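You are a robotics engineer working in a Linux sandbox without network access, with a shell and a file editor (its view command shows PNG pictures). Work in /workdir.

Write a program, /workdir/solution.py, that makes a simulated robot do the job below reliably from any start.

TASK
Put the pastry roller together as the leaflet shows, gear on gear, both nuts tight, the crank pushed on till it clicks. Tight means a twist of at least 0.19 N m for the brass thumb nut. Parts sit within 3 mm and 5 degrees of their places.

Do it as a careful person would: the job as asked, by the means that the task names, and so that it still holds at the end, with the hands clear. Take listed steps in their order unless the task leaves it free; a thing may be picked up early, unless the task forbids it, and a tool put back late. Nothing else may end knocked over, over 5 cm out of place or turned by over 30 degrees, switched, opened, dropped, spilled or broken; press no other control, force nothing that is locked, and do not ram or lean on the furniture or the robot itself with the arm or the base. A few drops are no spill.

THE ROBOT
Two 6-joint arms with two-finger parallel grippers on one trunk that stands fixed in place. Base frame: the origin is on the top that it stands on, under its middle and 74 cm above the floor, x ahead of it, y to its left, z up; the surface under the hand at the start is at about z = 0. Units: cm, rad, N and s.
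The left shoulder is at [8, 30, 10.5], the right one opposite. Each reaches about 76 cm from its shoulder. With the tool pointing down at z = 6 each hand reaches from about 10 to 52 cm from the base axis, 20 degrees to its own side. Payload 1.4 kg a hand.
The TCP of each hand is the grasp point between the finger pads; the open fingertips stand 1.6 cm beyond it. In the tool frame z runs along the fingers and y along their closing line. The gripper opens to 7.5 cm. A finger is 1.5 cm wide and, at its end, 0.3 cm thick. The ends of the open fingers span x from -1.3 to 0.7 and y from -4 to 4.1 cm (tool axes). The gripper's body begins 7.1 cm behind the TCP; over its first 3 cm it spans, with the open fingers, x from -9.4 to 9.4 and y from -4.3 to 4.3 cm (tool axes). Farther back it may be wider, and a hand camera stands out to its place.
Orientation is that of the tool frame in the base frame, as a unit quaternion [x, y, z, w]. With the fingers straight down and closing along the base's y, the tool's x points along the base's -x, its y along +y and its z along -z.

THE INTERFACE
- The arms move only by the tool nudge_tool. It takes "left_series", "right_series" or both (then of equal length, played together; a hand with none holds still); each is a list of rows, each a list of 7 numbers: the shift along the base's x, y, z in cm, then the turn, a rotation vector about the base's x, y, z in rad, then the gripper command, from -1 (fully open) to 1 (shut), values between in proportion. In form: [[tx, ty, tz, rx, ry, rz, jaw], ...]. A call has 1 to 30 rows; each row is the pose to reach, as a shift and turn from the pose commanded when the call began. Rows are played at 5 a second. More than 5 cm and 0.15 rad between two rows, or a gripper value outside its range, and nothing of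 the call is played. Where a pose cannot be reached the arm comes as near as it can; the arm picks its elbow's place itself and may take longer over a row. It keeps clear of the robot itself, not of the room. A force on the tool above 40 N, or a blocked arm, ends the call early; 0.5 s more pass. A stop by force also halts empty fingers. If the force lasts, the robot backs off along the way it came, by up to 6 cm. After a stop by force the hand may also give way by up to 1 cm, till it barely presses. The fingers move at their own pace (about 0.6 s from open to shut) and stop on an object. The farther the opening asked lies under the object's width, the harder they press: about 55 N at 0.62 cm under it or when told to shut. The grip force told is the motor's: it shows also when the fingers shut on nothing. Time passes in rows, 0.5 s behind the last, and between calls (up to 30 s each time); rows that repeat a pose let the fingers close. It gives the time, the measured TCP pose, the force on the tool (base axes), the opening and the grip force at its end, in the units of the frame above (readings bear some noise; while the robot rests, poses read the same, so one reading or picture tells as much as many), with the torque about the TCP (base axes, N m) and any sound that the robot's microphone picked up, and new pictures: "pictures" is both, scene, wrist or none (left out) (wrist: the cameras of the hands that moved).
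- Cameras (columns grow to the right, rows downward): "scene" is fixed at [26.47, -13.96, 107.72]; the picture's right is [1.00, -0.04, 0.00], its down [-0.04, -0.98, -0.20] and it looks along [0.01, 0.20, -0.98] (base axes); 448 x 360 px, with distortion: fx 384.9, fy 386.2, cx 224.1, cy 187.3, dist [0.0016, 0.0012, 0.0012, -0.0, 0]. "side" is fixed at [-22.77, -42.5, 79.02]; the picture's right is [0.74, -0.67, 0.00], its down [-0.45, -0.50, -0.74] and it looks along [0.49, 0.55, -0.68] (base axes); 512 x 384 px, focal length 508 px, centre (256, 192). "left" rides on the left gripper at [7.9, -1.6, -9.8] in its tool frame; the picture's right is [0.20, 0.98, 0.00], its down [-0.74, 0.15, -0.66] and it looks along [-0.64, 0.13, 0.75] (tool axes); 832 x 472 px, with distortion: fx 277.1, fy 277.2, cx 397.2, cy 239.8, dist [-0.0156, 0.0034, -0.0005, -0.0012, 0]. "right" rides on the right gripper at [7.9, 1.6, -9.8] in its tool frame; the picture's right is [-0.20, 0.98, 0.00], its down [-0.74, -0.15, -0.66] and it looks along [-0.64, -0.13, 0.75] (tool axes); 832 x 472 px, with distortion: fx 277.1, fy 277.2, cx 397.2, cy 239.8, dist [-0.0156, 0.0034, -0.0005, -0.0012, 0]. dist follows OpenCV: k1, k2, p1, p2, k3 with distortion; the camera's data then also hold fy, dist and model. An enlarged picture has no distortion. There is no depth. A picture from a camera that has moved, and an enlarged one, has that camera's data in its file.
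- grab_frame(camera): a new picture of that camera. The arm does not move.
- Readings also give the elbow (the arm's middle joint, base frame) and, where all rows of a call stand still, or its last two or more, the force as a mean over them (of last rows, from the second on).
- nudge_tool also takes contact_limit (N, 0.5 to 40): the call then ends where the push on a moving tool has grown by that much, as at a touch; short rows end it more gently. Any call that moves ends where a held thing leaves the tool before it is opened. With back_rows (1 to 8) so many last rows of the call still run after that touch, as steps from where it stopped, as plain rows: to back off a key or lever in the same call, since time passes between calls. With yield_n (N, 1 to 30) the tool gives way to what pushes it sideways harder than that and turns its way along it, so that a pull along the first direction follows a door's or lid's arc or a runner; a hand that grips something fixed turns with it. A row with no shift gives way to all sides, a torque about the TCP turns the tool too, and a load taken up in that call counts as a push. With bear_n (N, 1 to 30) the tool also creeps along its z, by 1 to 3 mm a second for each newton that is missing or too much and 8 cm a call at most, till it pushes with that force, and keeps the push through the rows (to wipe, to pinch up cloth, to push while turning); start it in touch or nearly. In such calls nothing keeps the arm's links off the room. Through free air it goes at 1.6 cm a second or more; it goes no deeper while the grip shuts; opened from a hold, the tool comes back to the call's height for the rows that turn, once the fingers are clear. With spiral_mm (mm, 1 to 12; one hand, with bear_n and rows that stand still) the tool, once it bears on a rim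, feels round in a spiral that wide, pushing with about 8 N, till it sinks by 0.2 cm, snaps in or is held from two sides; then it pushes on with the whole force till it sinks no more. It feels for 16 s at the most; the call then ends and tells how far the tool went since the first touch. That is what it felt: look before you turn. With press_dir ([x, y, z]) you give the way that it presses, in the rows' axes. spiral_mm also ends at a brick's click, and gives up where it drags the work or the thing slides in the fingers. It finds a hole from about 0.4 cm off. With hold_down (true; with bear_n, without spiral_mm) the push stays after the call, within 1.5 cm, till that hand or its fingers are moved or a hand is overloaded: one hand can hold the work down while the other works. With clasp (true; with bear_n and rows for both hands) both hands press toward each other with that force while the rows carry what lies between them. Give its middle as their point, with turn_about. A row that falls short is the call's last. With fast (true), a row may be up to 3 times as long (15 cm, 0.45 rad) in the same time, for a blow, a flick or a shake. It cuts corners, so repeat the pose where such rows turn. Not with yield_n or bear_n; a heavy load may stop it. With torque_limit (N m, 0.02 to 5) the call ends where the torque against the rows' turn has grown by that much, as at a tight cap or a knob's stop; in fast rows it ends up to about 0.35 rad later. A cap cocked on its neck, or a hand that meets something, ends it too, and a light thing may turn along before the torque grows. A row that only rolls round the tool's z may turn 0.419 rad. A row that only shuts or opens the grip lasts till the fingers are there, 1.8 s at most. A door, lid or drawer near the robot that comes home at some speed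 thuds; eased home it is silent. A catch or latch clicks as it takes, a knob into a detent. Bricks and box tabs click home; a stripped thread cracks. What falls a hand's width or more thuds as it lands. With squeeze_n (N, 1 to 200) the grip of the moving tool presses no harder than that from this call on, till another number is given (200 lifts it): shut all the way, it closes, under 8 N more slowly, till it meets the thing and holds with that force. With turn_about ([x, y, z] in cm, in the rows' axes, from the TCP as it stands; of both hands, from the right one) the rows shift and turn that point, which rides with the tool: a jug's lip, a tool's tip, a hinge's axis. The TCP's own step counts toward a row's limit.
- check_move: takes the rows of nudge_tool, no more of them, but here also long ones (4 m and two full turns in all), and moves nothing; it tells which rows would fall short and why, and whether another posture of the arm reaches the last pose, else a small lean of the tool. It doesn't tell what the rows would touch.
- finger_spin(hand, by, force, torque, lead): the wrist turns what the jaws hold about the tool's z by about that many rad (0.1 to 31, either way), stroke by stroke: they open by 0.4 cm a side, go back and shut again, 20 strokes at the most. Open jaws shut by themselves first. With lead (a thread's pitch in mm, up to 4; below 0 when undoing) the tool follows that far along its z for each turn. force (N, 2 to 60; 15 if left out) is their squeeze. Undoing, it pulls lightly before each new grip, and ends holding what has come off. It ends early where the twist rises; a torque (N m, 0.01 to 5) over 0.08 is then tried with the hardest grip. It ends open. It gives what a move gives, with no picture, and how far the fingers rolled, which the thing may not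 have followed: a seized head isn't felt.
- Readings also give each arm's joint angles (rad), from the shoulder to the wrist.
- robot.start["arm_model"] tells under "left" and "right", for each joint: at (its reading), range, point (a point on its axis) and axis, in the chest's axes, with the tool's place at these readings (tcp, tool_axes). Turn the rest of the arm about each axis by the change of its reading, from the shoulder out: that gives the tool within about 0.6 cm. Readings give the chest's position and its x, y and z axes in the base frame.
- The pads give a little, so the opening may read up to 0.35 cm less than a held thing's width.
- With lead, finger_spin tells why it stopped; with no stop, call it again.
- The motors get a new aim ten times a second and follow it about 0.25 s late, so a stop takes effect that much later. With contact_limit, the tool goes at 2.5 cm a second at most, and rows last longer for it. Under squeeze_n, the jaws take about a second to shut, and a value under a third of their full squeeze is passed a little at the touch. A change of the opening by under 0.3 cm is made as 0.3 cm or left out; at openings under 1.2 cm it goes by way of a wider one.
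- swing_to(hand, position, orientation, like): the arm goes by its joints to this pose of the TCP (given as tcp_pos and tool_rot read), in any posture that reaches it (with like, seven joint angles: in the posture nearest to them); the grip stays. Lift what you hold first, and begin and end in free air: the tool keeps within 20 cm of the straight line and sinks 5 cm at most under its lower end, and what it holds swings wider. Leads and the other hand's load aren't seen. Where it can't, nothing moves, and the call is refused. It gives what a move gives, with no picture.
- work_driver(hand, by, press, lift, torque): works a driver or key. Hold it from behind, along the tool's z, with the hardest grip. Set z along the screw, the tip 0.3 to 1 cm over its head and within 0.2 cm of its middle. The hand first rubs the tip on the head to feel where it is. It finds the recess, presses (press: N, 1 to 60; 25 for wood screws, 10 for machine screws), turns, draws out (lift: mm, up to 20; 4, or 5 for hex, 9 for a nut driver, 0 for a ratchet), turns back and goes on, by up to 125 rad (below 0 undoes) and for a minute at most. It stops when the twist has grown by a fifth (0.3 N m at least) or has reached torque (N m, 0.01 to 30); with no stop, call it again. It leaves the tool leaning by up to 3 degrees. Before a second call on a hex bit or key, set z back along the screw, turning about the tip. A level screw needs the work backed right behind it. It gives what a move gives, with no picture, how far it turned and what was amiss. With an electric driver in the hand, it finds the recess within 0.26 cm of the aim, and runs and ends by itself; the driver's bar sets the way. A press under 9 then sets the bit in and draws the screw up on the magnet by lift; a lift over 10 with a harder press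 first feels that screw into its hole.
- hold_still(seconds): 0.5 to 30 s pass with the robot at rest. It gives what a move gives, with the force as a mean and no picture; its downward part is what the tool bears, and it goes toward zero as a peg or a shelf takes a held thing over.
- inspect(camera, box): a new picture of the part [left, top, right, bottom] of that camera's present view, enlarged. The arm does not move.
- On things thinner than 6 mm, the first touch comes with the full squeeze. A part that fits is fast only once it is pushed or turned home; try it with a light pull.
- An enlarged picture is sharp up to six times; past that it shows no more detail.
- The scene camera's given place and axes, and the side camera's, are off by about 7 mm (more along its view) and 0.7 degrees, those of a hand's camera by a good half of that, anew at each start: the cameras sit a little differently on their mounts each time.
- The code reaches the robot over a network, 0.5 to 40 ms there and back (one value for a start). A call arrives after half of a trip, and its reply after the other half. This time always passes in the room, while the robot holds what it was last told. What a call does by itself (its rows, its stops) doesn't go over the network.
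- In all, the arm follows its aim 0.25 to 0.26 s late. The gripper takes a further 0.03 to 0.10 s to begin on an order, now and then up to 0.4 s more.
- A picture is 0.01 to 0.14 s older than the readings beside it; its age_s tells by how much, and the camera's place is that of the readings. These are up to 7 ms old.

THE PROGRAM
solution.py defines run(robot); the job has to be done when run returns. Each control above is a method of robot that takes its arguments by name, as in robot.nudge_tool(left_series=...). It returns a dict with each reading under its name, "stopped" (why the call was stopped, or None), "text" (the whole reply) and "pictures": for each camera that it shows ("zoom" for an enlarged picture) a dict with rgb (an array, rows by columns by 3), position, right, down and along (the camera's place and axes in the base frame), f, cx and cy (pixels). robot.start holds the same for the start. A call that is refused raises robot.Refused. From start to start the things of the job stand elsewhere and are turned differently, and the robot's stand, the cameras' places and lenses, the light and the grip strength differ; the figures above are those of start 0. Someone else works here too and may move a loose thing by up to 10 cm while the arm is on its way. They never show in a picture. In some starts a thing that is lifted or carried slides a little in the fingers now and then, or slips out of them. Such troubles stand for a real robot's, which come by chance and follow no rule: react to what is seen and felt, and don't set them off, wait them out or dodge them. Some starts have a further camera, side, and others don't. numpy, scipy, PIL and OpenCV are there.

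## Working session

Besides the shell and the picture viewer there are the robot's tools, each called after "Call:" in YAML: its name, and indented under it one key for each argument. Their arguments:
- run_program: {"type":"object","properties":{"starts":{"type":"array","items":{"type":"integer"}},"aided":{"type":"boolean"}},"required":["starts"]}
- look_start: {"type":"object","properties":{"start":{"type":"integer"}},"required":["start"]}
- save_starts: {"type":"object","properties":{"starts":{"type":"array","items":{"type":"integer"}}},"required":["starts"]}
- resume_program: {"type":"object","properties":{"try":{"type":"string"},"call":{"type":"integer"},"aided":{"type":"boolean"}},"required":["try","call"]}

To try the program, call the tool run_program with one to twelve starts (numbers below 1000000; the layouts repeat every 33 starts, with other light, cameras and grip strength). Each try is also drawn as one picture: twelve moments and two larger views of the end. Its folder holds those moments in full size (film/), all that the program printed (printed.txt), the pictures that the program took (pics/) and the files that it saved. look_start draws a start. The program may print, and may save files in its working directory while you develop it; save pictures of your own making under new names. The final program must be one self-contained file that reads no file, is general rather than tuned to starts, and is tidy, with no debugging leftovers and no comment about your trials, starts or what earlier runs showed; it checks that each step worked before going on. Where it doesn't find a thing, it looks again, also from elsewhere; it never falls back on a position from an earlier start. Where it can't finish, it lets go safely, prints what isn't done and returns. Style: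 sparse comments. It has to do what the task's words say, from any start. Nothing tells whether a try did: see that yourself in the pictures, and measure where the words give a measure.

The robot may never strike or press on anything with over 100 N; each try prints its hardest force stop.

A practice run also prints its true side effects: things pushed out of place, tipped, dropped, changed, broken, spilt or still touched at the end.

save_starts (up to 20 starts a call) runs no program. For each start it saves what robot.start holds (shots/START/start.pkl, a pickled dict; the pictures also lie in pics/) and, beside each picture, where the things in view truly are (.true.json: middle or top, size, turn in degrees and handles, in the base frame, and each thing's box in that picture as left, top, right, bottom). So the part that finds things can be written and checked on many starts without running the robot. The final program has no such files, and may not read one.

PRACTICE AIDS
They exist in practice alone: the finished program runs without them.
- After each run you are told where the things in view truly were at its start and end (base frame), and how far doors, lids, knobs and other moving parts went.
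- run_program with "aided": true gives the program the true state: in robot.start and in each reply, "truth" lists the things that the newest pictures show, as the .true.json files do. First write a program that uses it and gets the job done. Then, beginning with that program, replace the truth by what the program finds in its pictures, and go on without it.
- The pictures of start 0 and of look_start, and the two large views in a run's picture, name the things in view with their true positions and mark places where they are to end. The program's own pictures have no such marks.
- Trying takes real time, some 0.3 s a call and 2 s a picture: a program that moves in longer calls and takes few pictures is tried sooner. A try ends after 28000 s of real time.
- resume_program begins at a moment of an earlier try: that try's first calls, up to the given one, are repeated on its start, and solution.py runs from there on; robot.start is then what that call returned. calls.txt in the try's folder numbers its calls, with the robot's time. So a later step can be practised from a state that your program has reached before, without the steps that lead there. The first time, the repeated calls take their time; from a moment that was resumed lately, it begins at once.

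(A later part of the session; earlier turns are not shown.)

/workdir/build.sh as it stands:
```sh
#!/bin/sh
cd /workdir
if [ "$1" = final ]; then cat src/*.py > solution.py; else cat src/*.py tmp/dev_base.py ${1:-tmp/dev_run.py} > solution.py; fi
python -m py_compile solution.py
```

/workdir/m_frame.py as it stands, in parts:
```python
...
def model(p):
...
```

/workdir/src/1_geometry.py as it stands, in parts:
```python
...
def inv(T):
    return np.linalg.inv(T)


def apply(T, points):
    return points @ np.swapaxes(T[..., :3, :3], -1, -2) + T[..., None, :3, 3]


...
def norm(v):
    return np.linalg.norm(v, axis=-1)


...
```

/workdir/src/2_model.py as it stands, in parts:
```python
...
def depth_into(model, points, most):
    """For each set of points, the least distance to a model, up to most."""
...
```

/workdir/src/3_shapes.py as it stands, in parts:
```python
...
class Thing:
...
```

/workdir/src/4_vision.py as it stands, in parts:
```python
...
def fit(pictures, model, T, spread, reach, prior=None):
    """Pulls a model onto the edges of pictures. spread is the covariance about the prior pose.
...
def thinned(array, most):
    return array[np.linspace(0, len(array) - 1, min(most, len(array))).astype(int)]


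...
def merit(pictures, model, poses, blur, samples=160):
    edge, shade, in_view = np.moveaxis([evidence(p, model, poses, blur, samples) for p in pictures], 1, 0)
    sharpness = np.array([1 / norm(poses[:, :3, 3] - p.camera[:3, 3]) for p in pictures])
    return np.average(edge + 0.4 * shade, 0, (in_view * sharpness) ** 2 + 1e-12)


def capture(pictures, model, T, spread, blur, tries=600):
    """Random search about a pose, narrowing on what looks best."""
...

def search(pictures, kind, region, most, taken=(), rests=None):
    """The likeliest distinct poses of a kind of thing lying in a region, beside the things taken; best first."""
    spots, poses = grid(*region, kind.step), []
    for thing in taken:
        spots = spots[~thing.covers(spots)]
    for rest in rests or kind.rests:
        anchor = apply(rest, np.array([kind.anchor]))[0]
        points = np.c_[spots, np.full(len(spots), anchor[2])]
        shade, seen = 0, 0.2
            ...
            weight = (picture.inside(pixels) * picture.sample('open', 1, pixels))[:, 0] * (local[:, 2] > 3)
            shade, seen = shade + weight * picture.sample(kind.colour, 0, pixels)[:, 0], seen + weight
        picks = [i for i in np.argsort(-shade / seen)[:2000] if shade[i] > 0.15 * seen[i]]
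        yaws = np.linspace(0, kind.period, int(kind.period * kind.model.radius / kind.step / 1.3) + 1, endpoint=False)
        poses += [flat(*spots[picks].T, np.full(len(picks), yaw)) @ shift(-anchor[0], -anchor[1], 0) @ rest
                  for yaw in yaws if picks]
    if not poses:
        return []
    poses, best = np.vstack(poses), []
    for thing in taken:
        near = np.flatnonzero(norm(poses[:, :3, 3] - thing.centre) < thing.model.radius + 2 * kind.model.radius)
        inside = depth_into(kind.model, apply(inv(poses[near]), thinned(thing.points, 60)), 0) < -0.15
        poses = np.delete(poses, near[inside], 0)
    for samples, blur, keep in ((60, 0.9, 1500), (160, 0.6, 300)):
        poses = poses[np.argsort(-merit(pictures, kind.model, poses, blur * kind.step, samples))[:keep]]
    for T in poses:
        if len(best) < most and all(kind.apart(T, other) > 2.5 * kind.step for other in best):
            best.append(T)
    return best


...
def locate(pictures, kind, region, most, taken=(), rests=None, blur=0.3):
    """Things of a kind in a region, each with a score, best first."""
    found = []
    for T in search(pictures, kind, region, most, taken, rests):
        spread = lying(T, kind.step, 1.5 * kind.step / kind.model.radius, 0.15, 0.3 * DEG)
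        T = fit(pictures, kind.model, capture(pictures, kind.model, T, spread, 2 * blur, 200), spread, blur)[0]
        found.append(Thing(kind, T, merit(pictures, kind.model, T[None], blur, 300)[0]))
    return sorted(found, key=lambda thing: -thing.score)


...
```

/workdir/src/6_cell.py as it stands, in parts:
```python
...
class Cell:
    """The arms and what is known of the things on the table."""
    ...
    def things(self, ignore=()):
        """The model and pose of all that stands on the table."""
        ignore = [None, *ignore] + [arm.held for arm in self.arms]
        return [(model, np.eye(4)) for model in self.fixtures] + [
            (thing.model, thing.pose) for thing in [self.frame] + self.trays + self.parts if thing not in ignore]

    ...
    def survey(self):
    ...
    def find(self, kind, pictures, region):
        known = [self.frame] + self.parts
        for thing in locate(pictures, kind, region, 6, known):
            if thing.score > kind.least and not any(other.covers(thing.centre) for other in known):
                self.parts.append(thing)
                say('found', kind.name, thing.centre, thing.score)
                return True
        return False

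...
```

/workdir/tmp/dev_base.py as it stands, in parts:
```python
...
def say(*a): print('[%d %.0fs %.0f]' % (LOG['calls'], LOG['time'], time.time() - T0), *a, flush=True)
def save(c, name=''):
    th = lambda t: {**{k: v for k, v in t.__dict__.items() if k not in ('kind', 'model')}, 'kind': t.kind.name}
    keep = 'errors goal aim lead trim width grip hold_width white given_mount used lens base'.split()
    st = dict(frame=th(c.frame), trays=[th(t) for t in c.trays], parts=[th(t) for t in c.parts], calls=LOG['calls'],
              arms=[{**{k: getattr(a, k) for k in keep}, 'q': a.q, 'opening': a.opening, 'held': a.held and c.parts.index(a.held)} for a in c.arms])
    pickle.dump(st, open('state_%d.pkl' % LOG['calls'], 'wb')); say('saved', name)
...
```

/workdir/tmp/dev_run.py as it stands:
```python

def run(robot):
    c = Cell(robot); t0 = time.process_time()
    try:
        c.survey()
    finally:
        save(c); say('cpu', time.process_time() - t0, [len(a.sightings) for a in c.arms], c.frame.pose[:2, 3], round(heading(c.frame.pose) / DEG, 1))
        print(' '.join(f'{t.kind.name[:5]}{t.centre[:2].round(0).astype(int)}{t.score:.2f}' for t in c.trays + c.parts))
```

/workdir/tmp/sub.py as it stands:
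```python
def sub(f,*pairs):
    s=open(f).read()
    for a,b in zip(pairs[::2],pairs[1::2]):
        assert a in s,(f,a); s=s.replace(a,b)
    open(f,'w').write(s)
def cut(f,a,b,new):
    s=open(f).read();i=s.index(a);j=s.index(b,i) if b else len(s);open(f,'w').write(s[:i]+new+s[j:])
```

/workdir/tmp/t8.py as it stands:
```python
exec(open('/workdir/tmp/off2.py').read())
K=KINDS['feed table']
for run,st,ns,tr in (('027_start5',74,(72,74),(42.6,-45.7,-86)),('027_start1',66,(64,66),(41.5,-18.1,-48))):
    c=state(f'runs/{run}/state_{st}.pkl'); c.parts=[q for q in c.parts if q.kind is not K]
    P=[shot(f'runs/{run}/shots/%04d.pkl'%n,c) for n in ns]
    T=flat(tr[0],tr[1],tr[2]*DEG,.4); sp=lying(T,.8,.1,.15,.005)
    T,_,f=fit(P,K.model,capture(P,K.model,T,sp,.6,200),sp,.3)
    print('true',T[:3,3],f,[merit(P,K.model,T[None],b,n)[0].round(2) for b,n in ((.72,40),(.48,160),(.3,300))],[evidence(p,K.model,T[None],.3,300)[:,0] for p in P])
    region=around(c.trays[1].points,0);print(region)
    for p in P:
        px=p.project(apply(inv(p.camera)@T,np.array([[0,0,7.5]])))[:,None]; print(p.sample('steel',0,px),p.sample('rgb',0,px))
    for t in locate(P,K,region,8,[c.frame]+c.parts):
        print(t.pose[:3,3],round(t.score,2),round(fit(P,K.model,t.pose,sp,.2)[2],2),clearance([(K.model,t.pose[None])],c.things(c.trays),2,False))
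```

```bash
cd /workdir && cat > tmp/e1.py <<'E'
exec(open('/workdir/tmp/sub.py').read())
f='src/4_vision.py'
sub(f,"""        inside = depth_into(kind.model, apply(inv(poses[near]), thinned(thing.points, 60)), 0) < -0.15
        poses = np.delete(poses, near[inside], 0)
""","""        points = apply(inv(poses[near]), thinned(thing.points, 60))
        inside = np.all((points > kind.model.low + 0.4) & (points < kind.model.high - 0.4), -1)
        poses = np.delete(poses, near[inside.any(1)], 0)
""")
E
python tmp/e1.py; time OMP_NUM_THREADS=1 python tmp/t8.py | grep -v "^\[\["; ./build.sh tmp/dev_run.py
```

```text
true [ 42.642 -45.855   0.278] 0.35608484114061484 [np.float64(0.83), np.float64(0.9), np.float64(0.9)] [array([0.58 , 0.905, 1.   ]), array([0.479, 0.972, 1.   ])]
 [-65.908 -36.189]]
[ 23.073 -52.188   0.599] 0.92 0.13 [-1.333]
[ 42.623 -45.858   0.283] 0.91 0.37 [2.]
[ 23.213 -51.881   0.467] 0.9 0.21 [-1.546]
[ 22.504 -54.081   0.283] 0.84 0.16 [-1.36]
[ 22.422 -53.622   0.313] 0.84 0.16 [-1.36]
[ 22.473 -54.253   0.22 ] 0.81 0.16 [-1.348]
[ 22.491 -54.054   0.252] 0.8 0.16 [-1.35]
[ 21.893 -54.4     0.453] 0.79 0.19 [-0.252]
true [ 41.82  -18.101  -0.22 ] 0.36394160972497946 [np.float64(0.61), np.float64(0.7), np.float64(0.8)] [array([0.363, 0.997, 1.   ]), array([0.443, 1.   , 1.   ])]
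 [-35.496  -7.354]]
[ 41.738 -18.207  -0.129] 0.78 0.3 [2.]
[ 34.183 -20.183   0.355] 0.67 0.08 [-1.477]
[ 36.835 -19.772   0.328] 0.67 0.1 [-0.674]
[ 36.821 -19.804   0.379] 0.67 0.1 [-0.693]
[ 38.839 -21.433   0.365] 0.65 0.12 [0.558]
[ 34.422 -17.119   0.264] 0.62 0.1 [0.039]
[ 20.495 -18.083   0.29 ] 0.62 0.11 [0.544]
[ 21.532 -21.272   0.329] 0.6 0.12 [-1.585]
real	0m3.702s
user	0m3.531s
sys	0m0.201s
```

```bash
cd /workdir && cat > tmp/e1.py <<'E'
exec(open('/workdir/tmp/sub.py').read())
f='src/4_vision.py'
cut(f,"    poses, best = np.vstack(poses), []","    for samples, blur, keep",'''    poses, best = beside(taken, kind.model, np.vstack(poses)), []
''')
sub(f,"def search(",'''def beside(things, model, poses):
    """Those poses of a model that leave room for the things."""
    for thing in things:
        near = np.flatnonzero(norm(poses[:, :3, 3] - thing.centre) < thing.model.radius + 2 * model.radius)
        points = apply(inv(poses[near]), thinned(thing.points, 60))
        inside = np.all((points > model.low + 0.4) & (points < model.high - 0.4), -1)
        poses = np.delete(poses, near[inside.any(1)], 0)
    return poses


def search(''',
"""        T = fit(pictures, kind.model, capture(pictures, kind.model, T, spread, 2 * blur, 200), spread, blur)[0]
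        found.append(Thing(kind, T, merit(pictures, kind.model, T[None], blur, 300)[0]))
    return sorted(found, key=lambda thing: -thing.score)
""","""        T, _, found = fit(pictures, kind.model, capture(pictures, kind.model, T, spread, 2 * blur, 200), spread, blur)
        if len(beside(taken, kind.model, T[None])):
            things.append(Thing(kind, T, merit(pictures, kind.model, T[None], blur, 300)[0]))
            things[-1].found = found
    return sorted(things, key=lambda thing: -thing.score)
""","    found = []\n    for T in search","    things = []\n    for T in search")
sub('src/6_cell.py',"say('found', kind.name, thing.centre, thing.score)","say('found', kind.name, thing.centre, thing.score, thing.found)")
E
python tmp/e1.py; cat > tmp/dev_run.py <<'E'

def run(robot):
    c = Cell(robot); t0 = time.process_time()
    try:
        c.survey()
    except Failed as e:
        print('FAILED', e)
    save(c); print('\n' * 1500); say('cpu', time.process_time() - t0, [len(a.sightings) for a in c.arms])
E
./build.sh tmp/dev_run.py
```

```text
(no output)
```

Call:
run_program:
  starts: [2,3,4,7,8,10,11,12,13,14,15,29]

```text
start 2: the program ran to its end; ended at 234 s after 66 calls; force stops 0; side effects: none; picture: runs/028_start2/film.png
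truly, at the start (base frame, cm): dough roller frame middle [28.1, 9.4, 7.8], turned 47.0 degrees; brass bearing middle [23.8, 42.5, 1.3], turned -90.0 degrees; brass bearing middle [30.6, 42.5, 1.3], turned -90.0 degrees; spacer block middle [23.8, 36.1, 2.3], turned -90.0 degrees; spacer block middle [30.6, 36.1, 2.3], turned -90.0 degrees; pressure block middle [23.8, 29.7, 1.1], turned -90.0 degrees; pressure block middle [30.6, 29.7, 1.1], turned -90.0 degrees; long-axle roller middle [31.6, -21.9, 2.3], turned -179.0 degrees; short-axle roller middle [24.6, -21.0, 2.3], turned -177.0 degrees; feed table middle [42.7, -16.8, 4.2], turned -59.0 degrees; cheek cap middle [41.3, 42.7, 1.0], turned -90.0 degrees; cheek cap middle [41.3, 36.9, 1.0], turned -90.0 degrees; crank middle [41.7, -29.0, 1.5], turned 3.0 degrees; brass thumb nut middle [37.8, 30.1, 1.2], turned -90.0 degrees; brass thumb nut middle [44.3, 30.1, 1.2], turned -90.0 degrees; grey tray middle [34.3, 36.1, 0.6], turned -90.0 degrees
truly, at the end (base frame, cm): dough roller frame middle [28.1, 9.4, 7.8], turned 47.0 degrees; brass bearing middle [23.8, 42.5, 1.3], turned -90.0 degrees; brass bearing middle [30.6, 42.5, 1.3], turned -90.0 degrees; spacer block middle [23.8, 36.1, 2.3], turned -90.0 degrees; spacer block middle [30.6, 36.1, 2.3], turned -90.0 degrees; pressure block middle [23.8, 29.7, 1.1], turned -90.0 degrees; pressure block middle [30.6, 29.7, 1.1], turned -90.0 degrees; long-axle roller middle [31.6, -21.9, 2.3], turned -179.0 degrees; short-axle roller middle [24.6, -21.0, 2.3], turned -177.0 degrees; feed table middle [42.7, -16.8, 4.2], turned -59.0 degrees; cheek cap middle [41.3, 42.7, 1.0], turned -90.0 degrees; cheek cap middle [41.3, 36.9, 1.0], turned -90.0 degrees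; crank middle [41.7, -29.0, 1.5], turned 3.0 degrees; brass thumb nut middle [37.8, 30.1, 1.2], turned -90.0 degrees; brass thumb nut middle [44.3, 30.1, 1.2], turned -90.0 degrees; grey tray middle [34.3, 36.1, 0.6], turned -90.0 degrees
] 0.9815328244947149 0.4820627907110053
[60 205s 225] found pressure block [28.99 30.2   1.13] 0.8832117416031684 0.6644932995242487
[60 205s 227] found pressure block [22.19 30.07  1.13] 0.7422498473364186 0.6262463233917475
[60 205s 234] found spacer [28.88 36.61  2.36] 0.8527613842614501 0.6537535927275102
[60 205s 239] found spacer [22.07 36.48  2.34] 0.7698482977868062 0.5941940422617717
[60 205s 245] found bearing [21.97 42.87  1.36] 0.597407901539761 0.5926998593743017
[60 205s 250] found bearing [28.76 42.98  1.39] 0.4652583920213647 0.6095292692329094
[66 234s 303] found short roller [ 24.11 -20.84   1.76] 0.8961370164961733 0.48475936634220035
[66 234s 311] found short roller [ 31.13 -20.33   1.85] 0.8487782814520662 0.450499002230264
[66 234s 315] found crank [ 41.57 -28.33   1.01] 0.7252421737315876 0.5295959566314841
[66 234s 319] found feed table [ 42.22 -16.11   3.86] 0.9186545343766291 0.3849469792618466
[66 234s 319] saved 





















































































































































































































































































































































































































































































































































































































































































































































































































































































































































































































































































































































































































































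







































































































































































































































































































[66 234s 319] cpu 42.598302909000004 [7, 7]

start 3: the program ran to its end; ended at 251 s after 70 calls; force stops 0; side effects: none; picture: runs/028_start3/film.png
truly, at the start (base frame, cm): dough roller frame middle [32.0, 10.5, 7.8], turned 144.0 degrees; brass bearing middle [24.0, 43.4, 1.3], turned -90.0 degrees; brass bearing middle [30.8, 43.4, 1.3], turned -90.0 degrees; spacer block middle [24.0, 37.0, 2.3], turned -90.0 degrees; spacer block middle [30.8, 37.0, 2.3], turned -90.0 degrees; pressure block middle [24.0, 30.6, 1.1], turned -90.0 degrees; pressure block middle [30.8, 30.6, 1.1], turned -90.0 degrees; long-axle roller middle [30.4, -21.8, 2.3], turned -173.0 degrees; short-axle roller middle [23.4, -21.5, 2.3], turned -173.0 degrees; feed table middle [40.2, -15.0, 4.2], turned -83.0 degrees; cheek cap middle [41.5, 43.6, 1.0], turned -90.0 degrees; cheek cap middle [41.5, 37.8, 1.0], turned -90.0 degrees; crank middle [41.0, -28.0, 1.5], turned 7.0 degrees; brass thumb nut middle [38.0, 31.0, 1.2], turned -90.0 degrees; brass thumb nut middle [44.5, 31.0, 1.2], turned -90.0 degrees; grey tray middle [34.5, 37.0, 0.6], turned -90.0 degrees
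truly, at the end (base frame, cm): dough roller frame middle [32.0, 10.5, 7.8], turned 144.0 degrees; brass bearing middle [24.0, 43.4, 1.3], turned -90.0 degrees; brass bearing middle [30.8, 43.4, 1.3], turned -90.0 degrees; spacer block middle [24.0, 37.0, 2.3], turned -90.0 degrees; spacer block middle [30.8, 37.0, 2.3], turned -90.0 degrees; pressure block middle [24.0, 30.6, 1.1], turned -90.0 degrees; pressure block middle [30.8, 30.6, 1.1], turned -90.0 degrees; long-axle roller middle [30.4, -21.8, 2.3], turned -173.0 degrees; short-axle roller middle [23.4, -21.5, 2.3], turned -173.0 degrees; feed table middle [40.2, -15.0, 4.2], turned -83.0 degrees; cheek cap middle [41.5, 43.6, 1.0], turned -90.0 degrees; cheek cap middle [41.5, 37.8, 1.0], turned -90.0 degrees; crank middle [41.0, -28.0, 1.5], turned 7.0 degrees; brass thumb nut middle [38.0, 31.0, 1.2], turned -90.0 degrees; brass thumb nut middle [44.5, 31.0, 1.2], turned -90.0 degrees; grey tray middle [34.5, 37.0, 0.6], turned -90.0 degrees
84] 0.9501272391180988 0.5610066216023225
[64 219s 248] found pressure block [28.59 31.07  0.9 ] 0.7882132899646747 0.49288097041195866
[64 219s 251] found pressure block [21.62 30.94  0.9 ] 0.7388330487847465 0.6169057380991186
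[64 219s 255] found spacer [28.41 37.57  2.32] 0.8099183936510681 0.40162605371070426
[64 219s 260] found spacer [21.58 37.43  2.37] 0.7788069361407628 0.4955291965333263
[64 219s 264] found bearing [21.45 43.85  1.41] 0.6069977742123754 0.5249373699921545
[64 219s 269] found bearing [28.27 43.99  1.35] 0.4593085542859701 0.4306234414623802
[70 251s 310] found short roller [ 28.64 -20.34   1.95] 0.8406529416589297 0.2874344630130672
[70 251s 312] found short roller [ 21.34 -21.39   1.94] 0.8128923130238666 0.2717618335704367
[70 251s 313] found crank [ 39.08 -27.42   1.29] 0.7022884675804264 0.3602056351639085
[70 251s 314] found feed table [ 17.36 -23.77   2.98] 0.7924349321186915 0.27445623644756856
[70 251s 314] saved 





























































































































































































































































































































































































































































































































































































































































































































































































































































































































































































































































































































































































































































































































































































































































































































































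[70 251s 314] cpu 45.594607986 [7, 7]

start 4: the program ran to its end; ended at 220 s after 65 calls; force stops 0; side effects: none; picture: runs/028_start4/film.png
truly, at the start (base frame, cm): dough roller frame middle [25.6, 9.0, 7.8], turned -123.0 degrees; brass bearing middle [22.8, 42.5, 1.3], turned -90.0 degrees; brass bearing middle [29.6, 42.4, 1.3], turned -90.0 degrees; spacer block middle [22.8, 36.1, 2.3], turned -90.0 degrees; spacer block middle [29.6, 36.0, 2.3], turned -90.0 degrees; pressure block middle [22.7, 29.7, 1.1], turned -90.0 degrees; pressure block middle [29.5, 29.6, 1.1], turned -90.0 degrees; long-axle roller middle [29.6, -19.7, 2.3], turned 177.0 degrees; short-axle roller middle [22.6, -18.3, 2.3], turned 179.0 degrees; feed table middle [39.3, -15.5, 4.2], turned -81.0 degrees; cheek cap middle [40.3, 42.5, 1.0], turned -90.0 degrees; cheek cap middle [40.3, 36.7, 1.0], turned -90.0 degrees; crank middle [39.0, -27.5, 1.5], turned -2.0 degrees; brass thumb nut middle [36.7, 30.0, 1.2], turned -90.0 degrees; brass thumb nut middle [43.2, 29.9, 1.2], turned -90.0 degrees; grey tray middle [33.3, 36.0, 0.6], turned -90.0 degrees
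truly, at the end (base frame, cm): dough roller frame middle [25.6, 9.0, 7.8], turned -123.0 degrees; brass bearing middle [22.8, 42.5, 1.3], turned -90.0 degrees; brass bearing middle [29.6, 42.4, 1.3], turned -90.0 degrees; spacer block middle [22.8, 36.1, 2.3], turned -90.0 degrees; spacer block middle [29.6, 36.0, 2.3], turned -90.0 degrees; pressure block middle [22.7, 29.7, 1.1], turned -90.0 degrees; pressure block middle [29.5, 29.6, 1.1], turned -90.0 degrees; long-axle roller middle [29.6, -19.7, 2.3], turned 177.0 degrees; short-axle roller middle [22.6, -18.3, 2.3], turned 179.0 degrees; feed table middle [39.3, -15.5, 4.2], turned -81.0 degrees; cheek cap middle [40.3, 42.5, 1.0], turned -90.0 degrees; cheek cap middle [40.3, 36.7, 1.0], turned -90.0 degrees; crank middle [39.0, -27.5, 1.5], turned -2.0 degrees; brass thumb nut middle [36.7, 30.0, 1.2], turned -90.0 degrees; brass thumb nut middle [43.2, 29.9, 1.2], turned -90.0 degrees; grey tray middle [33.3, 36.0, 0.6], turned -90.0 degrees
  0.95] 0.9332753537439679 0.6231935666728765
[59 191s 217] found pressure block [30.12 29.5   1.08] 0.9428494251956507 0.8517791201024796
[59 191s 220] found pressure block [23.33 29.63  1.05] 0.8927937358918647 0.7497693525754321
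[59 191s 223] found spacer [23.46 36.01  2.25] 0.8470748018844945 0.5672646122015453
[59 191s 227] found spacer [30.24 35.9   2.35] 0.8194713238409082 0.754068741179101
[59 191s 230] found bearing [23.58 42.42  1.28] 0.6263139995279595 0.529256924466365
[59 191s 233] found bearing [30.38 42.28  1.33] 0.5486724225774439 0.6241799927070757
[65 220s 274] found short roller [ 29.31 -18.65   2.27] 0.8013299281294745 0.2607494826632113
[65 220s 279] found short roller [ 22.6  -18.35   2.27] 0.7935221029067127 0.35891363034711266
[65 220s 286] found crank [ 38.7  -27.84   1.84] 0.7361034895528042 0.4106778123328743
[65 220s 292] found feed table [ 39.65 -15.44   3.62] 0.9080735151958862 0.3212649521308715
[65 220s 292] saved 





























































































































































































































































































































































































































































































































































































































































































































































































































































































































































































































































































































































































































































































































































































































































































































































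[65 220s 292] cpu 39.867242428 [7, 7]

start 7: the program ran to its end; ended at 254 s after 71 calls; force stops 0; side effects: none; picture: runs/028_start7/film.png
truly, at the start (base frame, cm): dough roller frame middle [30.1, -17.3, 7.8], turned 153.0 degrees; brass bearing middle [23.5, 13.5, 1.3], turned -92.0 degrees; brass bearing middle [30.3, 13.3, 1.3], turned -92.0 degrees; spacer block middle [23.3, 7.1, 2.3], turned -92.0 degrees; spacer block middle [30.1, 6.9, 2.3], turned -92.0 degrees; pressure block middle [23.1, 0.7, 1.1], turned -92.0 degrees; pressure block middle [29.9, 0.5, 1.1], turned -92.0 degrees; long-axle roller middle [29.0, -48.7, 2.3], turned 175.0 degrees; short-axle roller middle [22.2, -46.9, 2.3], turned 174.0 degrees; feed table middle [40.0, -44.2, 4.2], turned -95.0 degrees; cheek cap middle [41.0, 13.2, 1.0], turned -92.0 degrees; cheek cap middle [40.8, 7.4, 1.0], turned -92.0 degrees; crank middle [38.0, -57.1, 1.5], turned -5.0 degrees; brass thumb nut middle [37.1, 0.7, 1.2], turned -92.0 degrees; brass thumb nut middle [43.6, 0.5, 1.2], turned -92.0 degrees; cream tray middle [31.0, -48.9, 0.6], turned -95.0 degrees
truly, at the end (base frame, cm): dough roller frame middle [30.1, -17.3, 7.8], turned 153.0 degrees; brass bearing middle [23.5, 13.5, 1.3], turned -92.0 degrees; brass bearing middle [30.3, 13.3, 1.3], turned -92.0 degrees; spacer block middle [23.3, 7.1, 2.3], turned -92.0 degrees; spacer block middle [30.1, 6.9, 2.3], turned -92.0 degrees; pressure block middle [23.1, 0.7, 1.1], turned -92.0 degrees; pressure block middle [29.9, 0.5, 1.1], turned -92.0 degrees; long-axle roller middle [29.0, -48.7, 2.3], turned 175.0 degrees; short-axle roller middle [22.2, -46.9, 2.3], turned 174.0 degrees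; feed table middle [40.0, -44.2, 4.2], turned -95.0 degrees; cheek cap middle [41.0, 13.2, 1.0], turned -92.0 degrees; cheek cap middle [40.8, 7.4, 1.0], turned -92.0 degrees; crank middle [38.0, -57.1, 1.5], turned -5.0 degrees; brass thumb nut middle [37.1, 0.7, 1.2], turned -92.0 degrees; brass thumb nut middle [43.6, 0.5, 1.2], turned -92.0 degrees; cream tray middle [31.0, -48.9, 0.6], turned -95.0 degrees
] 0.958972797040681 0.4218877161910447
[64 220s 267] found pressure block [22.   -0.11  1.04] 0.8283084415482418 0.5386279546450797
[64 220s 271] found pressure block [28.78 -0.72  0.98] 0.818623766508692 0.4564851390298953
[64 220s 279] found spacer [29.37  5.79  2.34] 0.879906785395733 0.40405703401258214
[64 220s 284] found spacer [22.52  6.29  2.23] 0.8009249795805531 0.5496565624457328
[64 220s 287] found bearing [23.03 12.69  1.17] 0.6354411104733428 0.5097824080171982
[64 220s 289] found bearing [29.95 12.22  1.49] 0.6177401734963073 0.3834628850328589
[71 254s 332] found short roller [ 18.51 -47.64   1.93] 0.8233203744066392 0.5018922714823297
[71 254s 334] found short roller [ 25.45 -48.61   1.96] 0.8031818502780974 0.4749914205166442
[71 254s 335] found crank [ 33.95 -58.61   1.28] 0.7450485603558231 0.5791950429699657
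[71 254s 337] found feed table [ 36.57 -45.79   3.87] 0.8036009302542038 0.36657043758413216
[71 254s 337] saved 





























































































































































































































































































































































































































































































































































































































































































































































































































































































































































































































































































































































































































































































































































































































































































































































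[71 254s 337] cpu 46.658397109999996 [7, 7]

start 8: the program ran to its end; ended at 239 s after 68 calls; force stops 0; side effects: none; picture: runs/028_start8/film.png
truly, at the start (base frame, cm): dough roller frame middle [36.8, 15.4, 7.8], turned 10.0 degrees; brass bearing middle [23.2, 43.1, 1.3], turned -90.0 degrees; brass bearing middle [30.0, 43.1, 1.3], turned -90.0 degrees; spacer block middle [23.2, 36.7, 2.3], turned -90.0 degrees; spacer block middle [30.0, 36.7, 2.3], turned -90.0 degrees; pressure block middle [23.2, 30.3, 1.1], turned -90.0 degrees; pressure block middle [30.0, 30.3, 1.1], turned -90.0 degrees; long-axle roller middle [30.2, -17.6, 2.3], turned 175.0 degrees; short-axle roller middle [23.3, -15.9, 2.3], turned 175.0 degrees; feed table middle [41.1, -13.0, 4.2], turned -94.0 degrees; cheek cap middle [40.7, 43.2, 1.0], turned -90.0 degrees; cheek cap middle [40.7, 37.4, 1.0], turned -90.0 degrees; crank middle [39.3, -25.9, 1.5], turned -4.0 degrees; brass thumb nut middle [37.2, 30.7, 1.2], turned -90.0 degrees; brass thumb nut middle [43.7, 30.6, 1.2], turned -90.0 degrees; grey tray middle [33.7, 36.7, 0.6], turned -90.0 degrees
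truly, at the end (base frame, cm): dough roller frame middle [36.8, 15.4, 7.8], turned 10.0 degrees; brass bearing middle [23.2, 43.1, 1.3], turned -90.0 degrees; brass bearing middle [30.0, 43.1, 1.3], turned -90.0 degrees; spacer block middle [23.2, 36.7, 2.3], turned -90.0 degrees; spacer block middle [30.0, 36.7, 2.3], turned -90.0 degrees; pressure block middle [23.2, 30.3, 1.1], turned -90.0 degrees; pressure block middle [30.0, 30.3, 1.1], turned -90.0 degrees; long-axle roller middle [30.2, -17.6, 2.3], turned 175.0 degrees; short-axle roller middle [23.3, -15.9, 2.3], turned 175.0 degrees; feed table middle [41.1, -13.0, 4.2], turned -94.0 degrees; cheek cap middle [40.7, 43.2, 1.0], turned -90.0 degrees; cheek cap middle [40.7, 37.4, 1.0], turned -90.0 degrees; crank middle [39.3, -25.9, 1.5], turned -4.0 degrees; brass thumb nut middle [37.2, 30.7, 1.2], turned -90.0 degrees; brass thumb nut middle [43.7, 30.6, 1.2], turned -90.0 degrees; grey tray middle [33.7, 36.7, 0.6], turned -90.0 degrees
.65  0.92] 0.7735371546386247 0.49182303132840455
[62 210s 228] found pressure block [29.35 30.41  0.91] 0.7864720305644176 0.5053361367836404
[62 210s 231] found pressure block [22.5  30.58  1.04] 0.7850835180545799 0.5340247600475584
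[62 210s 238] found spacer [29.24 36.83  2.09] 0.8499211452770118 0.587060718650824
[62 210s 246] found spacer [22.44 36.78  2.05] 0.7644034487904201 0.4410111402410439
[62 210s 249] found bearing [29.1  43.18  1.14] 0.6646921351700816 0.583123977056825
[62 210s 252] found bearing [22.3  43.09  1.19] 0.639137573366538 0.4799884532781409
[68 239s 298] found short roller [ 23.13 -15.77   2.29] 0.8301481746743397 0.330423625745094
[68 239s 304] found short roller [ 30.12 -16.18   2.23] 0.8227368948251131 0.3285680721256283
[68 239s 310] found crank [ 39.42 -25.4    1.65] 0.6313509288490168 0.395537458172513
[68 239s 316] found feed table [ 41.11 -12.48   3.91] 0.9548041654569169 0.3607513898456648
[68 239s 316] saved 





























































































































































































































































































































































































































































































































































































































































































































































































































































































































































































































































































































































































































































































































































































































































































































































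[68 239s 316] cpu 44.318997922 [7, 7]

start 10: the program ran to its end; ended at 215 s after 61 calls; force stops 0; side effects: none; picture: runs/028_start10/film.png
truly, at the start (base frame, cm): dough roller frame middle [37.5, 10.8, 7.8], turned -2.0 degrees; brass bearing middle [24.0, 43.4, 1.3], turned -90.0 degrees; brass bearing middle [30.8, 43.4, 1.3], turned -90.0 degrees; spacer block middle [24.0, 37.0, 2.3], turned -90.0 degrees; spacer block middle [30.8, 37.0, 2.3], turned -90.0 degrees; pressure block middle [24.0, 30.6, 1.1], turned -90.0 degrees; pressure block middle [30.8, 30.6, 1.1], turned -90.0 degrees; long-axle roller middle [31.5, -20.4, 2.3], turned 179.0 degrees; short-axle roller middle [24.5, -19.2, 2.3], turned -179.0 degrees; feed table middle [40.7, -12.6, 4.2], turned 129.0 degrees; cheek cap middle [41.5, 43.6, 1.0], turned -90.0 degrees; cheek cap middle [41.5, 37.8, 1.0], turned -90.0 degrees; crank middle [41.1, -27.9, 1.5], turned 0.0 degrees; brass thumb nut middle [38.0, 31.0, 1.2], turned -90.0 degrees; brass thumb nut middle [44.5, 31.0, 1.2], turned -90.0 degrees; grey tray middle [34.5, 37.0, 0.6], turned -90.0 degrees
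truly, at the end (base frame, cm): dough roller frame middle [37.5, 10.8, 7.8], turned -2.0 degrees; brass bearing middle [24.0, 43.4, 1.3], turned -90.0 degrees; brass bearing middle [30.8, 43.4, 1.3], turned -90.0 degrees; spacer block middle [24.0, 37.0, 2.3], turned -90.0 degrees; spacer block middle [30.8, 37.0, 2.3], turned -90.0 degrees; pressure block middle [24.0, 30.6, 1.1], turned -90.0 degrees; pressure block middle [30.8, 30.6, 1.1], turned -90.0 degrees; long-axle roller middle [31.5, -20.4, 2.3], turned 179.0 degrees; short-axle roller middle [24.5, -19.2, 2.3], turned -179.0 degrees; feed table middle [40.7, -12.6, 4.2], turned 129.0 degrees; cheek cap middle [41.5, 43.6, 1.0], turned -90.0 degrees; cheek cap middle [41.5, 37.8, 1.0], turned -90.0 degrees; crank middle [41.1, -27.9, 1.5], turned 0.0 degrees; brass thumb nut middle [38.0, 31.0, 1.2], turned -90.0 degrees; brass thumb nut middle [44.5, 31.0, 1.2], turned -90.0 degrees; grey tray middle [34.5, 37.0, 0.6], turned -90.0 degrees
0.73] 0.9659381420150096 0.6598198729076972
[56 188s 193] found pressure block [29.77 30.79  0.98] 0.8730682658687997 0.5658736048874184
[56 188s 194] found pressure block [22.93 30.72  0.96] 0.8541090993735462 0.5853838709292225
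[56 188s 196] found spacer [29.71 37.18  2.21] 0.8264344852625759 0.5569124198674115
[56 188s 199] found spacer [22.86 37.13  2.17] 0.804207825814498 0.5296334653800319
[56 188s 203] found bearing [29.67 43.62  1.1 ] 0.7023421009430382 0.5724379410086733
[56 188s 206] found bearing [22.82 43.52  1.15] 0.6745545666855599 0.5296742396001635
[61 215s 250] found short roller [ 23.97 -19.17   2.17] 0.8431675594368255 0.43878325771866616
[61 215s 258] found short roller [ 30.96 -19.07   2.12] 0.8004694372731018 0.39605568399054353
[61 215s 263] found crank [ 40.76 -27.65   1.47] 0.6997970805351106 0.3859139981475691
[61 215s 268] found feed table [ 40.1  -12.45   4.25] 0.8455992664490932 0.2617989974201224
[61 215s 268] saved 





























































































































































































































































































































































































































































































































































































































































































































































































































































































































































































































































































































































































































































































































































































































































































































































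[61 215s 268] cpu 38.711579662 [7, 7]

start 11: the program ran to its end; ended at 228 s after 68 calls; force stops 0; side effects: none; picture: runs/028_start11/film.png
truly, at the start (base frame, cm): dough roller frame middle [34.9, 9.3, 7.8], turned -59.0 degrees; brass bearing middle [23.3, 43.1, 1.3], turned -91.0 degrees; brass bearing middle [30.1, 42.9, 1.3], turned -91.0 degrees; spacer block middle [23.1, 36.7, 2.3], turned -91.0 degrees; spacer block middle [29.9, 36.5, 2.3], turned -91.0 degrees; pressure block middle [23.0, 30.3, 1.1], turned -91.0 degrees; pressure block middle [29.8, 30.1, 1.1], turned -91.0 degrees; long-axle roller middle [29.4, -20.6, 2.3], turned -177.0 degrees; short-axle roller middle [22.4, -20.0, 2.3], turned -174.0 degrees; feed table middle [42.1, -14.3, 4.2], turned 101.0 degrees; cheek cap middle [40.8, 42.8, 1.0], turned -91.0 degrees; cheek cap middle [40.7, 37.0, 1.0], turned -91.0 degrees; crank middle [39.7, -27.3, 1.5], turned 5.0 degrees; brass thumb nut middle [37.0, 30.3, 1.2], turned -91.0 degrees; brass thumb nut middle [43.5, 30.2, 1.2], turned -91.0 degrees; grey tray middle [33.6, 36.4, 0.6], turned -91.0 degrees
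truly, at the end (base frame, cm): dough roller frame middle [34.9, 9.3, 7.8], turned -59.0 degrees; brass bearing middle [23.3, 43.1, 1.3], turned -91.0 degrees; brass bearing middle [30.1, 42.9, 1.3], turned -91.0 degrees; spacer block middle [23.1, 36.7, 2.3], turned -91.0 degrees; spacer block middle [29.9, 36.5, 2.3], turned -91.0 degrees; pressure block middle [23.0, 30.3, 1.1], turned -91.0 degrees; pressure block middle [29.8, 30.1, 1.1], turned -91.0 degrees; long-axle roller middle [29.4, -20.6, 2.3], turned -177.0 degrees; short-axle roller middle [22.4, -20.0, 2.3], turned -174.0 degrees; feed table middle [42.1, -14.3, 4.2], turned 101.0 degrees; cheek cap middle [40.8, 42.8, 1.0], turned -91.0 degrees; cheek cap middle [40.7, 37.0, 1.0], turned -91.0 degrees; crank middle [39.7, -27.3, 1.5], turned 5.0 degrees; brass thumb nut middle [37.0, 30.3, 1.2], turned -91.0 degrees; brass thumb nut middle [43.5, 30.2, 1.2], turned -91.0 degrees; grey tray middle [33.6, 36.4, 0.6], turned -91.0 degrees
 0.9260468542886168 0.537744668560308
[62 199s 237] found pressure block [30.31 29.61  0.74] 0.8664470530030227 0.6922110844829726
[62 199s 241] found pressure block [23.48 29.94  0.78] 0.7757663622497775 0.6352223852626833
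[62 199s 247] found spacer [30.62 36.06  2.03] 0.826409005616419 0.5835102498322717
[62 199s 252] found spacer [23.78 36.4   2.09] 0.7920842078337414 0.5933467148082077
[62 199s 254] found bearing [24.07 42.82  1.04] 0.5681224068204197 0.5911400357395722
[62 199s 256] found bearing [30.92 42.46  1.11] 0.4950369511092992 0.5001404256798953
[68 228s 295] found short roller [ 28.45 -19.96   1.89] 0.8402612405778754 0.29509261653468694
[68 228s 296] found short roller [ 21.68 -20.39   1.82] 0.824477921759674 0.47659938739113006
[68 228s 298] found crank [ 39.07 -28.08   1.01] 0.8165898645522146 0.5550085856145666
[68 228s 299] found feed table [ 41.65 -15.04   3.7 ] 0.9742946295333466 0.41392517710553056
[68 228s 299] saved 





























































































































































































































































































































































































































































































































































































































































































































































































































































































































































































































































































































































































































































































































































































































































































































































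[68 228s 299] cpu 40.632313331999995 [7, 7]

start 12: the program ran to its end; ended at 233 s after 67 calls; force stops 0; side effects: none; picture: runs/028_start12/film.png
truly, at the start (base frame, cm): dough roller frame middle [29.8, -17.5, 7.8], turned 161.0 degrees; brass bearing middle [22.8, 11.8, 1.3], turned -86.0 degrees; brass bearing middle [29.6, 12.3, 1.3], turned -86.0 degrees; spacer block middle [23.3, 5.5, 2.3], turned -86.0 degrees; spacer block middle [30.0, 5.9, 2.3], turned -86.0 degrees; pressure block middle [23.7, -0.9, 1.1], turned -86.0 degrees; pressure block middle [30.5, -0.5, 1.1], turned -86.0 degrees; long-axle roller middle [30.6, -48.1, 2.3], turned 178.0 degrees; short-axle roller middle [23.6, -46.9, 2.3], turned -179.0 degrees; feed table middle [39.8, -44.7, 4.2], turned -3.0 degrees; cheek cap middle [40.3, 13.2, 1.0], turned -86.0 degrees; cheek cap middle [40.7, 7.4, 1.0], turned -86.0 degrees; crank middle [40.4, -55.5, 1.5], turned 0.0 degrees; brass thumb nut middle [37.6, 0.4, 1.2], turned -86.0 degrees; brass thumb nut middle [44.1, 0.8, 1.2], turned -86.0 degrees; yellow t-shirt middle [21.2, -80.0, 2.2], its own corners (two of the hem, then the upper outer ends) [[16.1, -82.3, 0.3], [21.6, -79.4, 0.2], [24.4, -86.2, 0.1], [16.8, -68.5, 0.2]], the middle of its top edge [25.7, -76.5, 0.2], 22% lying open
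truly, at the end (base frame, cm): dough roller frame middle [29.8, -17.5, 7.8], turned 161.0 degrees; brass bearing middle [22.8, 11.8, 1.3], turned -86.0 degrees; brass bearing middle [29.6, 12.3, 1.3], turned -86.0 degrees; spacer block middle [23.3, 5.5, 2.3], turned -86.0 degrees; spacer block middle [30.0, 5.9, 2.3], turned -86.0 degrees; pressure block middle [23.7, -0.9, 1.1], turned -86.0 degrees; pressure block middle [30.5, -0.5, 1.1], turned -86.0 degrees; long-axle roller middle [30.6, -48.1, 2.3], turned 178.0 degrees; short-axle roller middle [23.6, -46.9, 2.3], turned -179.0 degrees; feed table middle [39.8, -44.7, 4.2], turned -3.0 degrees; cheek cap middle [40.3, 13.2, 1.0], turned -86.0 degrees; cheek cap middle [40.7, 7.4, 1.0], turned -86.0 degrees; crank middle [40.4, -55.5, 1.5], turned 0.0 degrees; brass thumb nut middle [37.6, 0.4, 1.2], turned -86.0 degrees; brass thumb nut middle [44.1, 0.8, 1.2], turned -86.0 degrees; cream tray middle [32.6, -48.1, 0.6], turned -90.0 degrees
0.9903709843458056 0.39999396618885746
[61 201s 221] found pressure block [23.23 -0.55  1.14] 0.9159618584400486 0.8368705224256061
[61 201s 226] found pressure block [29.99  0.    1.11] 0.9137925438025375 0.7368488361395447
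[61 201s 236] found spacer [22.72  5.81  2.29] 0.937072903329962 0.7132709801801538
[61 201s 242] found spacer [29.47  6.37  2.28] 0.8867970575824792 0.5825690171234464
[61 201s 246] found bearing [22.17 12.18  1.25] 0.7476567460952269 0.6602780483850803
[61 201s 250] found bearing [28.93 12.73  1.23] 0.6640679221199286 0.5686843169565755
[67 233s 299] found short roller [ 24.02 -46.59   1.95] 0.8064759475991217 0.3783702524607316
[67 233s 304] found short roller [ 31.07 -46.44   1.93] 0.8037800157437174 0.3999139434505446
[67 233s 307] found crank [ 41.09 -54.98   1.27] 0.7349502138673742 0.5445359939727789
[67 233s 310] found feed table [ 20.59 -43.37   4.15] 0.8975917070136621 0.12746018361176864
[67 233s 310] saved 





























































































































































































































































































































































































































































































































































































































































































































































































































































































































































































































































































































































































































































































































































































































































































































































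[67 233s 310] cpu 42.842520533000005 [7, 7]

start 13: the program ran to its end; ended at 239 s after 68 calls; force stops 0; side effects: none; picture: runs/028_start13/film.png
truly, at the start (base frame, cm): dough roller frame middle [35.5, 15.4, 7.8], turned -5.0 degrees; brass bearing middle [22.4, 43.4, 1.3], turned -90.0 degrees; brass bearing middle [29.2, 43.4, 1.3], turned -90.0 degrees; spacer block middle [22.4, 37.0, 2.3], turned -90.0 degrees; spacer block middle [29.2, 37.0, 2.3], turned -90.0 degrees; pressure block middle [22.4, 30.6, 1.1], turned -90.0 degrees; pressure block middle [29.2, 30.6, 1.1], turned -90.0 degrees; long-axle roller middle [29.5, -20.0, 2.3], turned 171.0 degrees; short-axle roller middle [22.8, -17.7, 2.3], turned 172.0 degrees; feed table middle [41.1, -14.2, 4.2], turned -120.0 degrees; cheek cap middle [39.9, 43.7, 1.0], turned -90.0 degrees; cheek cap middle [39.9, 37.9, 1.0], turned -90.0 degrees; crank middle [37.9, -28.8, 1.5], turned -9.0 degrees; brass thumb nut middle [36.4, 31.0, 1.2], turned -90.0 degrees; brass thumb nut middle [42.9, 31.1, 1.2], turned -90.0 degrees; grey tray middle [32.9, 37.0, 0.6], turned -90.0 degrees
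truly, at the end (base frame, cm): dough roller frame middle [35.5, 15.4, 7.8], turned -5.0 degrees; brass bearing middle [22.4, 43.4, 1.3], turned -90.0 degrees; brass bearing middle [29.2, 43.4, 1.3], turned -90.0 degrees; spacer block middle [22.4, 37.0, 2.3], turned -90.0 degrees; spacer block middle [29.2, 37.0, 2.3], turned -90.0 degrees; pressure block middle [22.4, 30.6, 1.1], turned -90.0 degrees; pressure block middle [29.2, 30.6, 1.1], turned -90.0 degrees; long-axle roller middle [29.5, -20.0, 2.3], turned 171.0 degrees; short-axle roller middle [22.8, -17.7, 2.3], turned 172.0 degrees; feed table middle [41.1, -14.2, 4.2], turned -120.0 degrees; cheek cap middle [39.9, 43.7, 1.0], turned -90.0 degrees; cheek cap middle [39.9, 37.9, 1.0], turned -90.0 degrees; crank middle [37.9, -28.8, 1.5], turned -9.0 degrees; brass thumb nut middle [36.4, 31.0, 1.2], turned -90.0 degrees; brass thumb nut middle [42.9, 31.1, 1.2], turned -90.0 degrees; grey tray middle [32.9, 37.0, 0.6], turned -90.0 degrees
8778509398713331 0.5943493801658469
[62 207s 227] found pressure block [22.82 30.17  0.82] 0.7156872555910981 0.4265185728664232
[62 207s 231] found pressure block [29.75 29.93  0.74] 0.6701767245015549 0.46699802200903145
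[62 207s 239] found spacer [30.41 36.57  1.34] 0.8297926096224328 0.24919095185075973
[62 207s 248] found spacer [22.99 36.55  2.21] 0.649786063445901 0.42938320685164866
[62 207s 256] found bearing [30.09 42.8   1.06] 0.6913811500814845 0.5204191127827619
[62 207s 262] found bearing [23.23 43.03  1.09] 0.6903981307026995 0.4920894772961108
[68 239s 312] found short roller [ 22.1  -18.08   2.06] 0.8567487225924223 0.4694753544882048
[68 239s 317] found short roller [ 28.96 -19.4    2.09] 0.8114083152490758 0.4354273998155375
[68 239s 320] found crank [ 36.97 -29.75   1.23] 0.7630393522297921 0.5821457407889232
[68 239s 324] found feed table [ 40.56 -15.21   3.98] 0.8728635153747281 0.35720566314039714
[68 239s 324] saved 





























































































































































































































































































































































































































































































































































































































































































































































































































































































































































































































































































































































































































































































































































































































































































































































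[68 239s 324] cpu 42.444932797999996 [7, 7]

start 14: the program ran to its end; ended at 235 s after 68 calls; force stops 0; side effects: none; picture: runs/028_start14/film.png
truly, at the start (base frame, cm): dough roller frame middle [36.2, 9.4, 7.8], turned -73.0 degrees; brass bearing middle [30.4, 42.8, 1.3], turned -92.0 degrees; spacer block middle [23.4, 36.6, 2.3], turned -92.0 degrees; spacer block middle [30.2, 36.4, 2.3], turned -92.0 degrees; pressure block middle [23.2, 30.2, 1.1], turned -92.0 degrees; pressure block middle [30.0, 30.0, 1.1], turned -92.0 degrees; long-axle roller middle [30.9, -20.0, 2.3], turned 177.0 degrees; short-axle roller middle [24.0, -18.6, 2.3], turned 179.0 degrees; feed table middle [46.9, -15.6, 4.0], turned -4.0 degrees; cheek cap middle [41.1, 42.7, 1.0], turned -92.0 degrees; cheek cap middle [40.9, 36.9, 1.0], turned -92.0 degrees; crank middle [40.4, -27.9, 1.5], turned -2.0 degrees; brass thumb nut middle [37.2, 30.2, 1.2], turned -92.0 degrees; brass thumb nut middle [43.7, 30.0, 1.2], turned -92.0 degrees; grey tray middle [33.9, 36.3, 0.6], turned -92.0 degrees; cream tray middle [32.9, -20.1, 0.6], turned -92.0 degrees
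truly, at the end (base frame, cm): dough roller frame middle [36.2, 9.4, 7.8], turned -73.0 degrees; brass bearing middle [23.6, 43.0, 1.3], turned -92.0 degrees; brass bearing middle [30.4, 42.8, 1.3], turned -92.0 degrees; spacer block middle [23.4, 36.6, 2.3], turned -92.0 degrees; spacer block middle [30.2, 36.4, 2.3], turned -92.0 degrees; pressure block middle [23.2, 30.2, 1.1], turned -92.0 degrees; pressure block middle [30.0, 30.0, 1.1], turned -92.0 degrees; long-axle roller middle [30.9, -20.0, 2.3], turned 177.0 degrees; short-axle roller middle [24.0, -18.6, 2.3], turned 179.0 degrees; feed table middle [46.9, -15.6, 4.0], turned -4.0 degrees; cheek cap middle [41.1, 42.7, 1.0], turned -92.0 degrees; cheek cap middle [40.9, 36.9, 1.0], turned -92.0 degrees; crank middle [40.4, -27.9, 1.5], turned -2.0 degrees; brass thumb nut middle [37.2, 30.2, 1.2], turned -92.0 degrees; brass thumb nut middle [43.7, 30.0, 1.2], turned -92.0 degrees; grey tray middle [33.9, 36.3, 0.6], turned -92.0 degrees
352860468721559 0.6189796049350396
[62 206s 227] found pressure block [29.97 29.83  1.07] 0.7426447810090114 0.6559377032739409
[62 206s 231] found pressure block [23.19 30.22  1.06] 0.7157999421371926 0.5773394926234836
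[62 206s 239] found spacer [30.34 36.21  2.31] 0.8223485469711025 0.6004585497809224
[62 206s 244] found spacer [23.57 36.63  2.3 ] 0.7182866199486242 0.5429510324685876
[62 206s 249] found bearing [30.73 42.61  1.3 ] 0.5911371105217454 0.5392631722647364
[62 206s 253] found bearing [23.94 43.02  1.3 ] 0.5685516574688096 0.5796315741449158
[68 235s 296] found short roller [ 29.5  -19.33   2.3 ] 0.8033519894270547 0.27117611898190264
[68 235s 300] found short roller [ 22.62 -18.92   2.26] 0.7978825543632867 0.36805677687433663
[68 235s 304] found crank [ 39.05 -28.57   1.38] 0.8126790530216915 0.45792133390233963
[68 235s 308] found feed table [ 45.94 -16.46   3.98] 0.8931148902894763 0.33979458702294474
[68 235s 308] saved 





























































































































































































































































































































































































































































































































































































































































































































































































































































































































































































































































































































































































































































































































































































































































































































































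[68 235s 308] cpu 39.329421161999996 [7, 7]

start 15: the program ran to its end; ended at 242 s after 68 calls; force stops 0; side effects: none; picture: runs/028_start15/film.png
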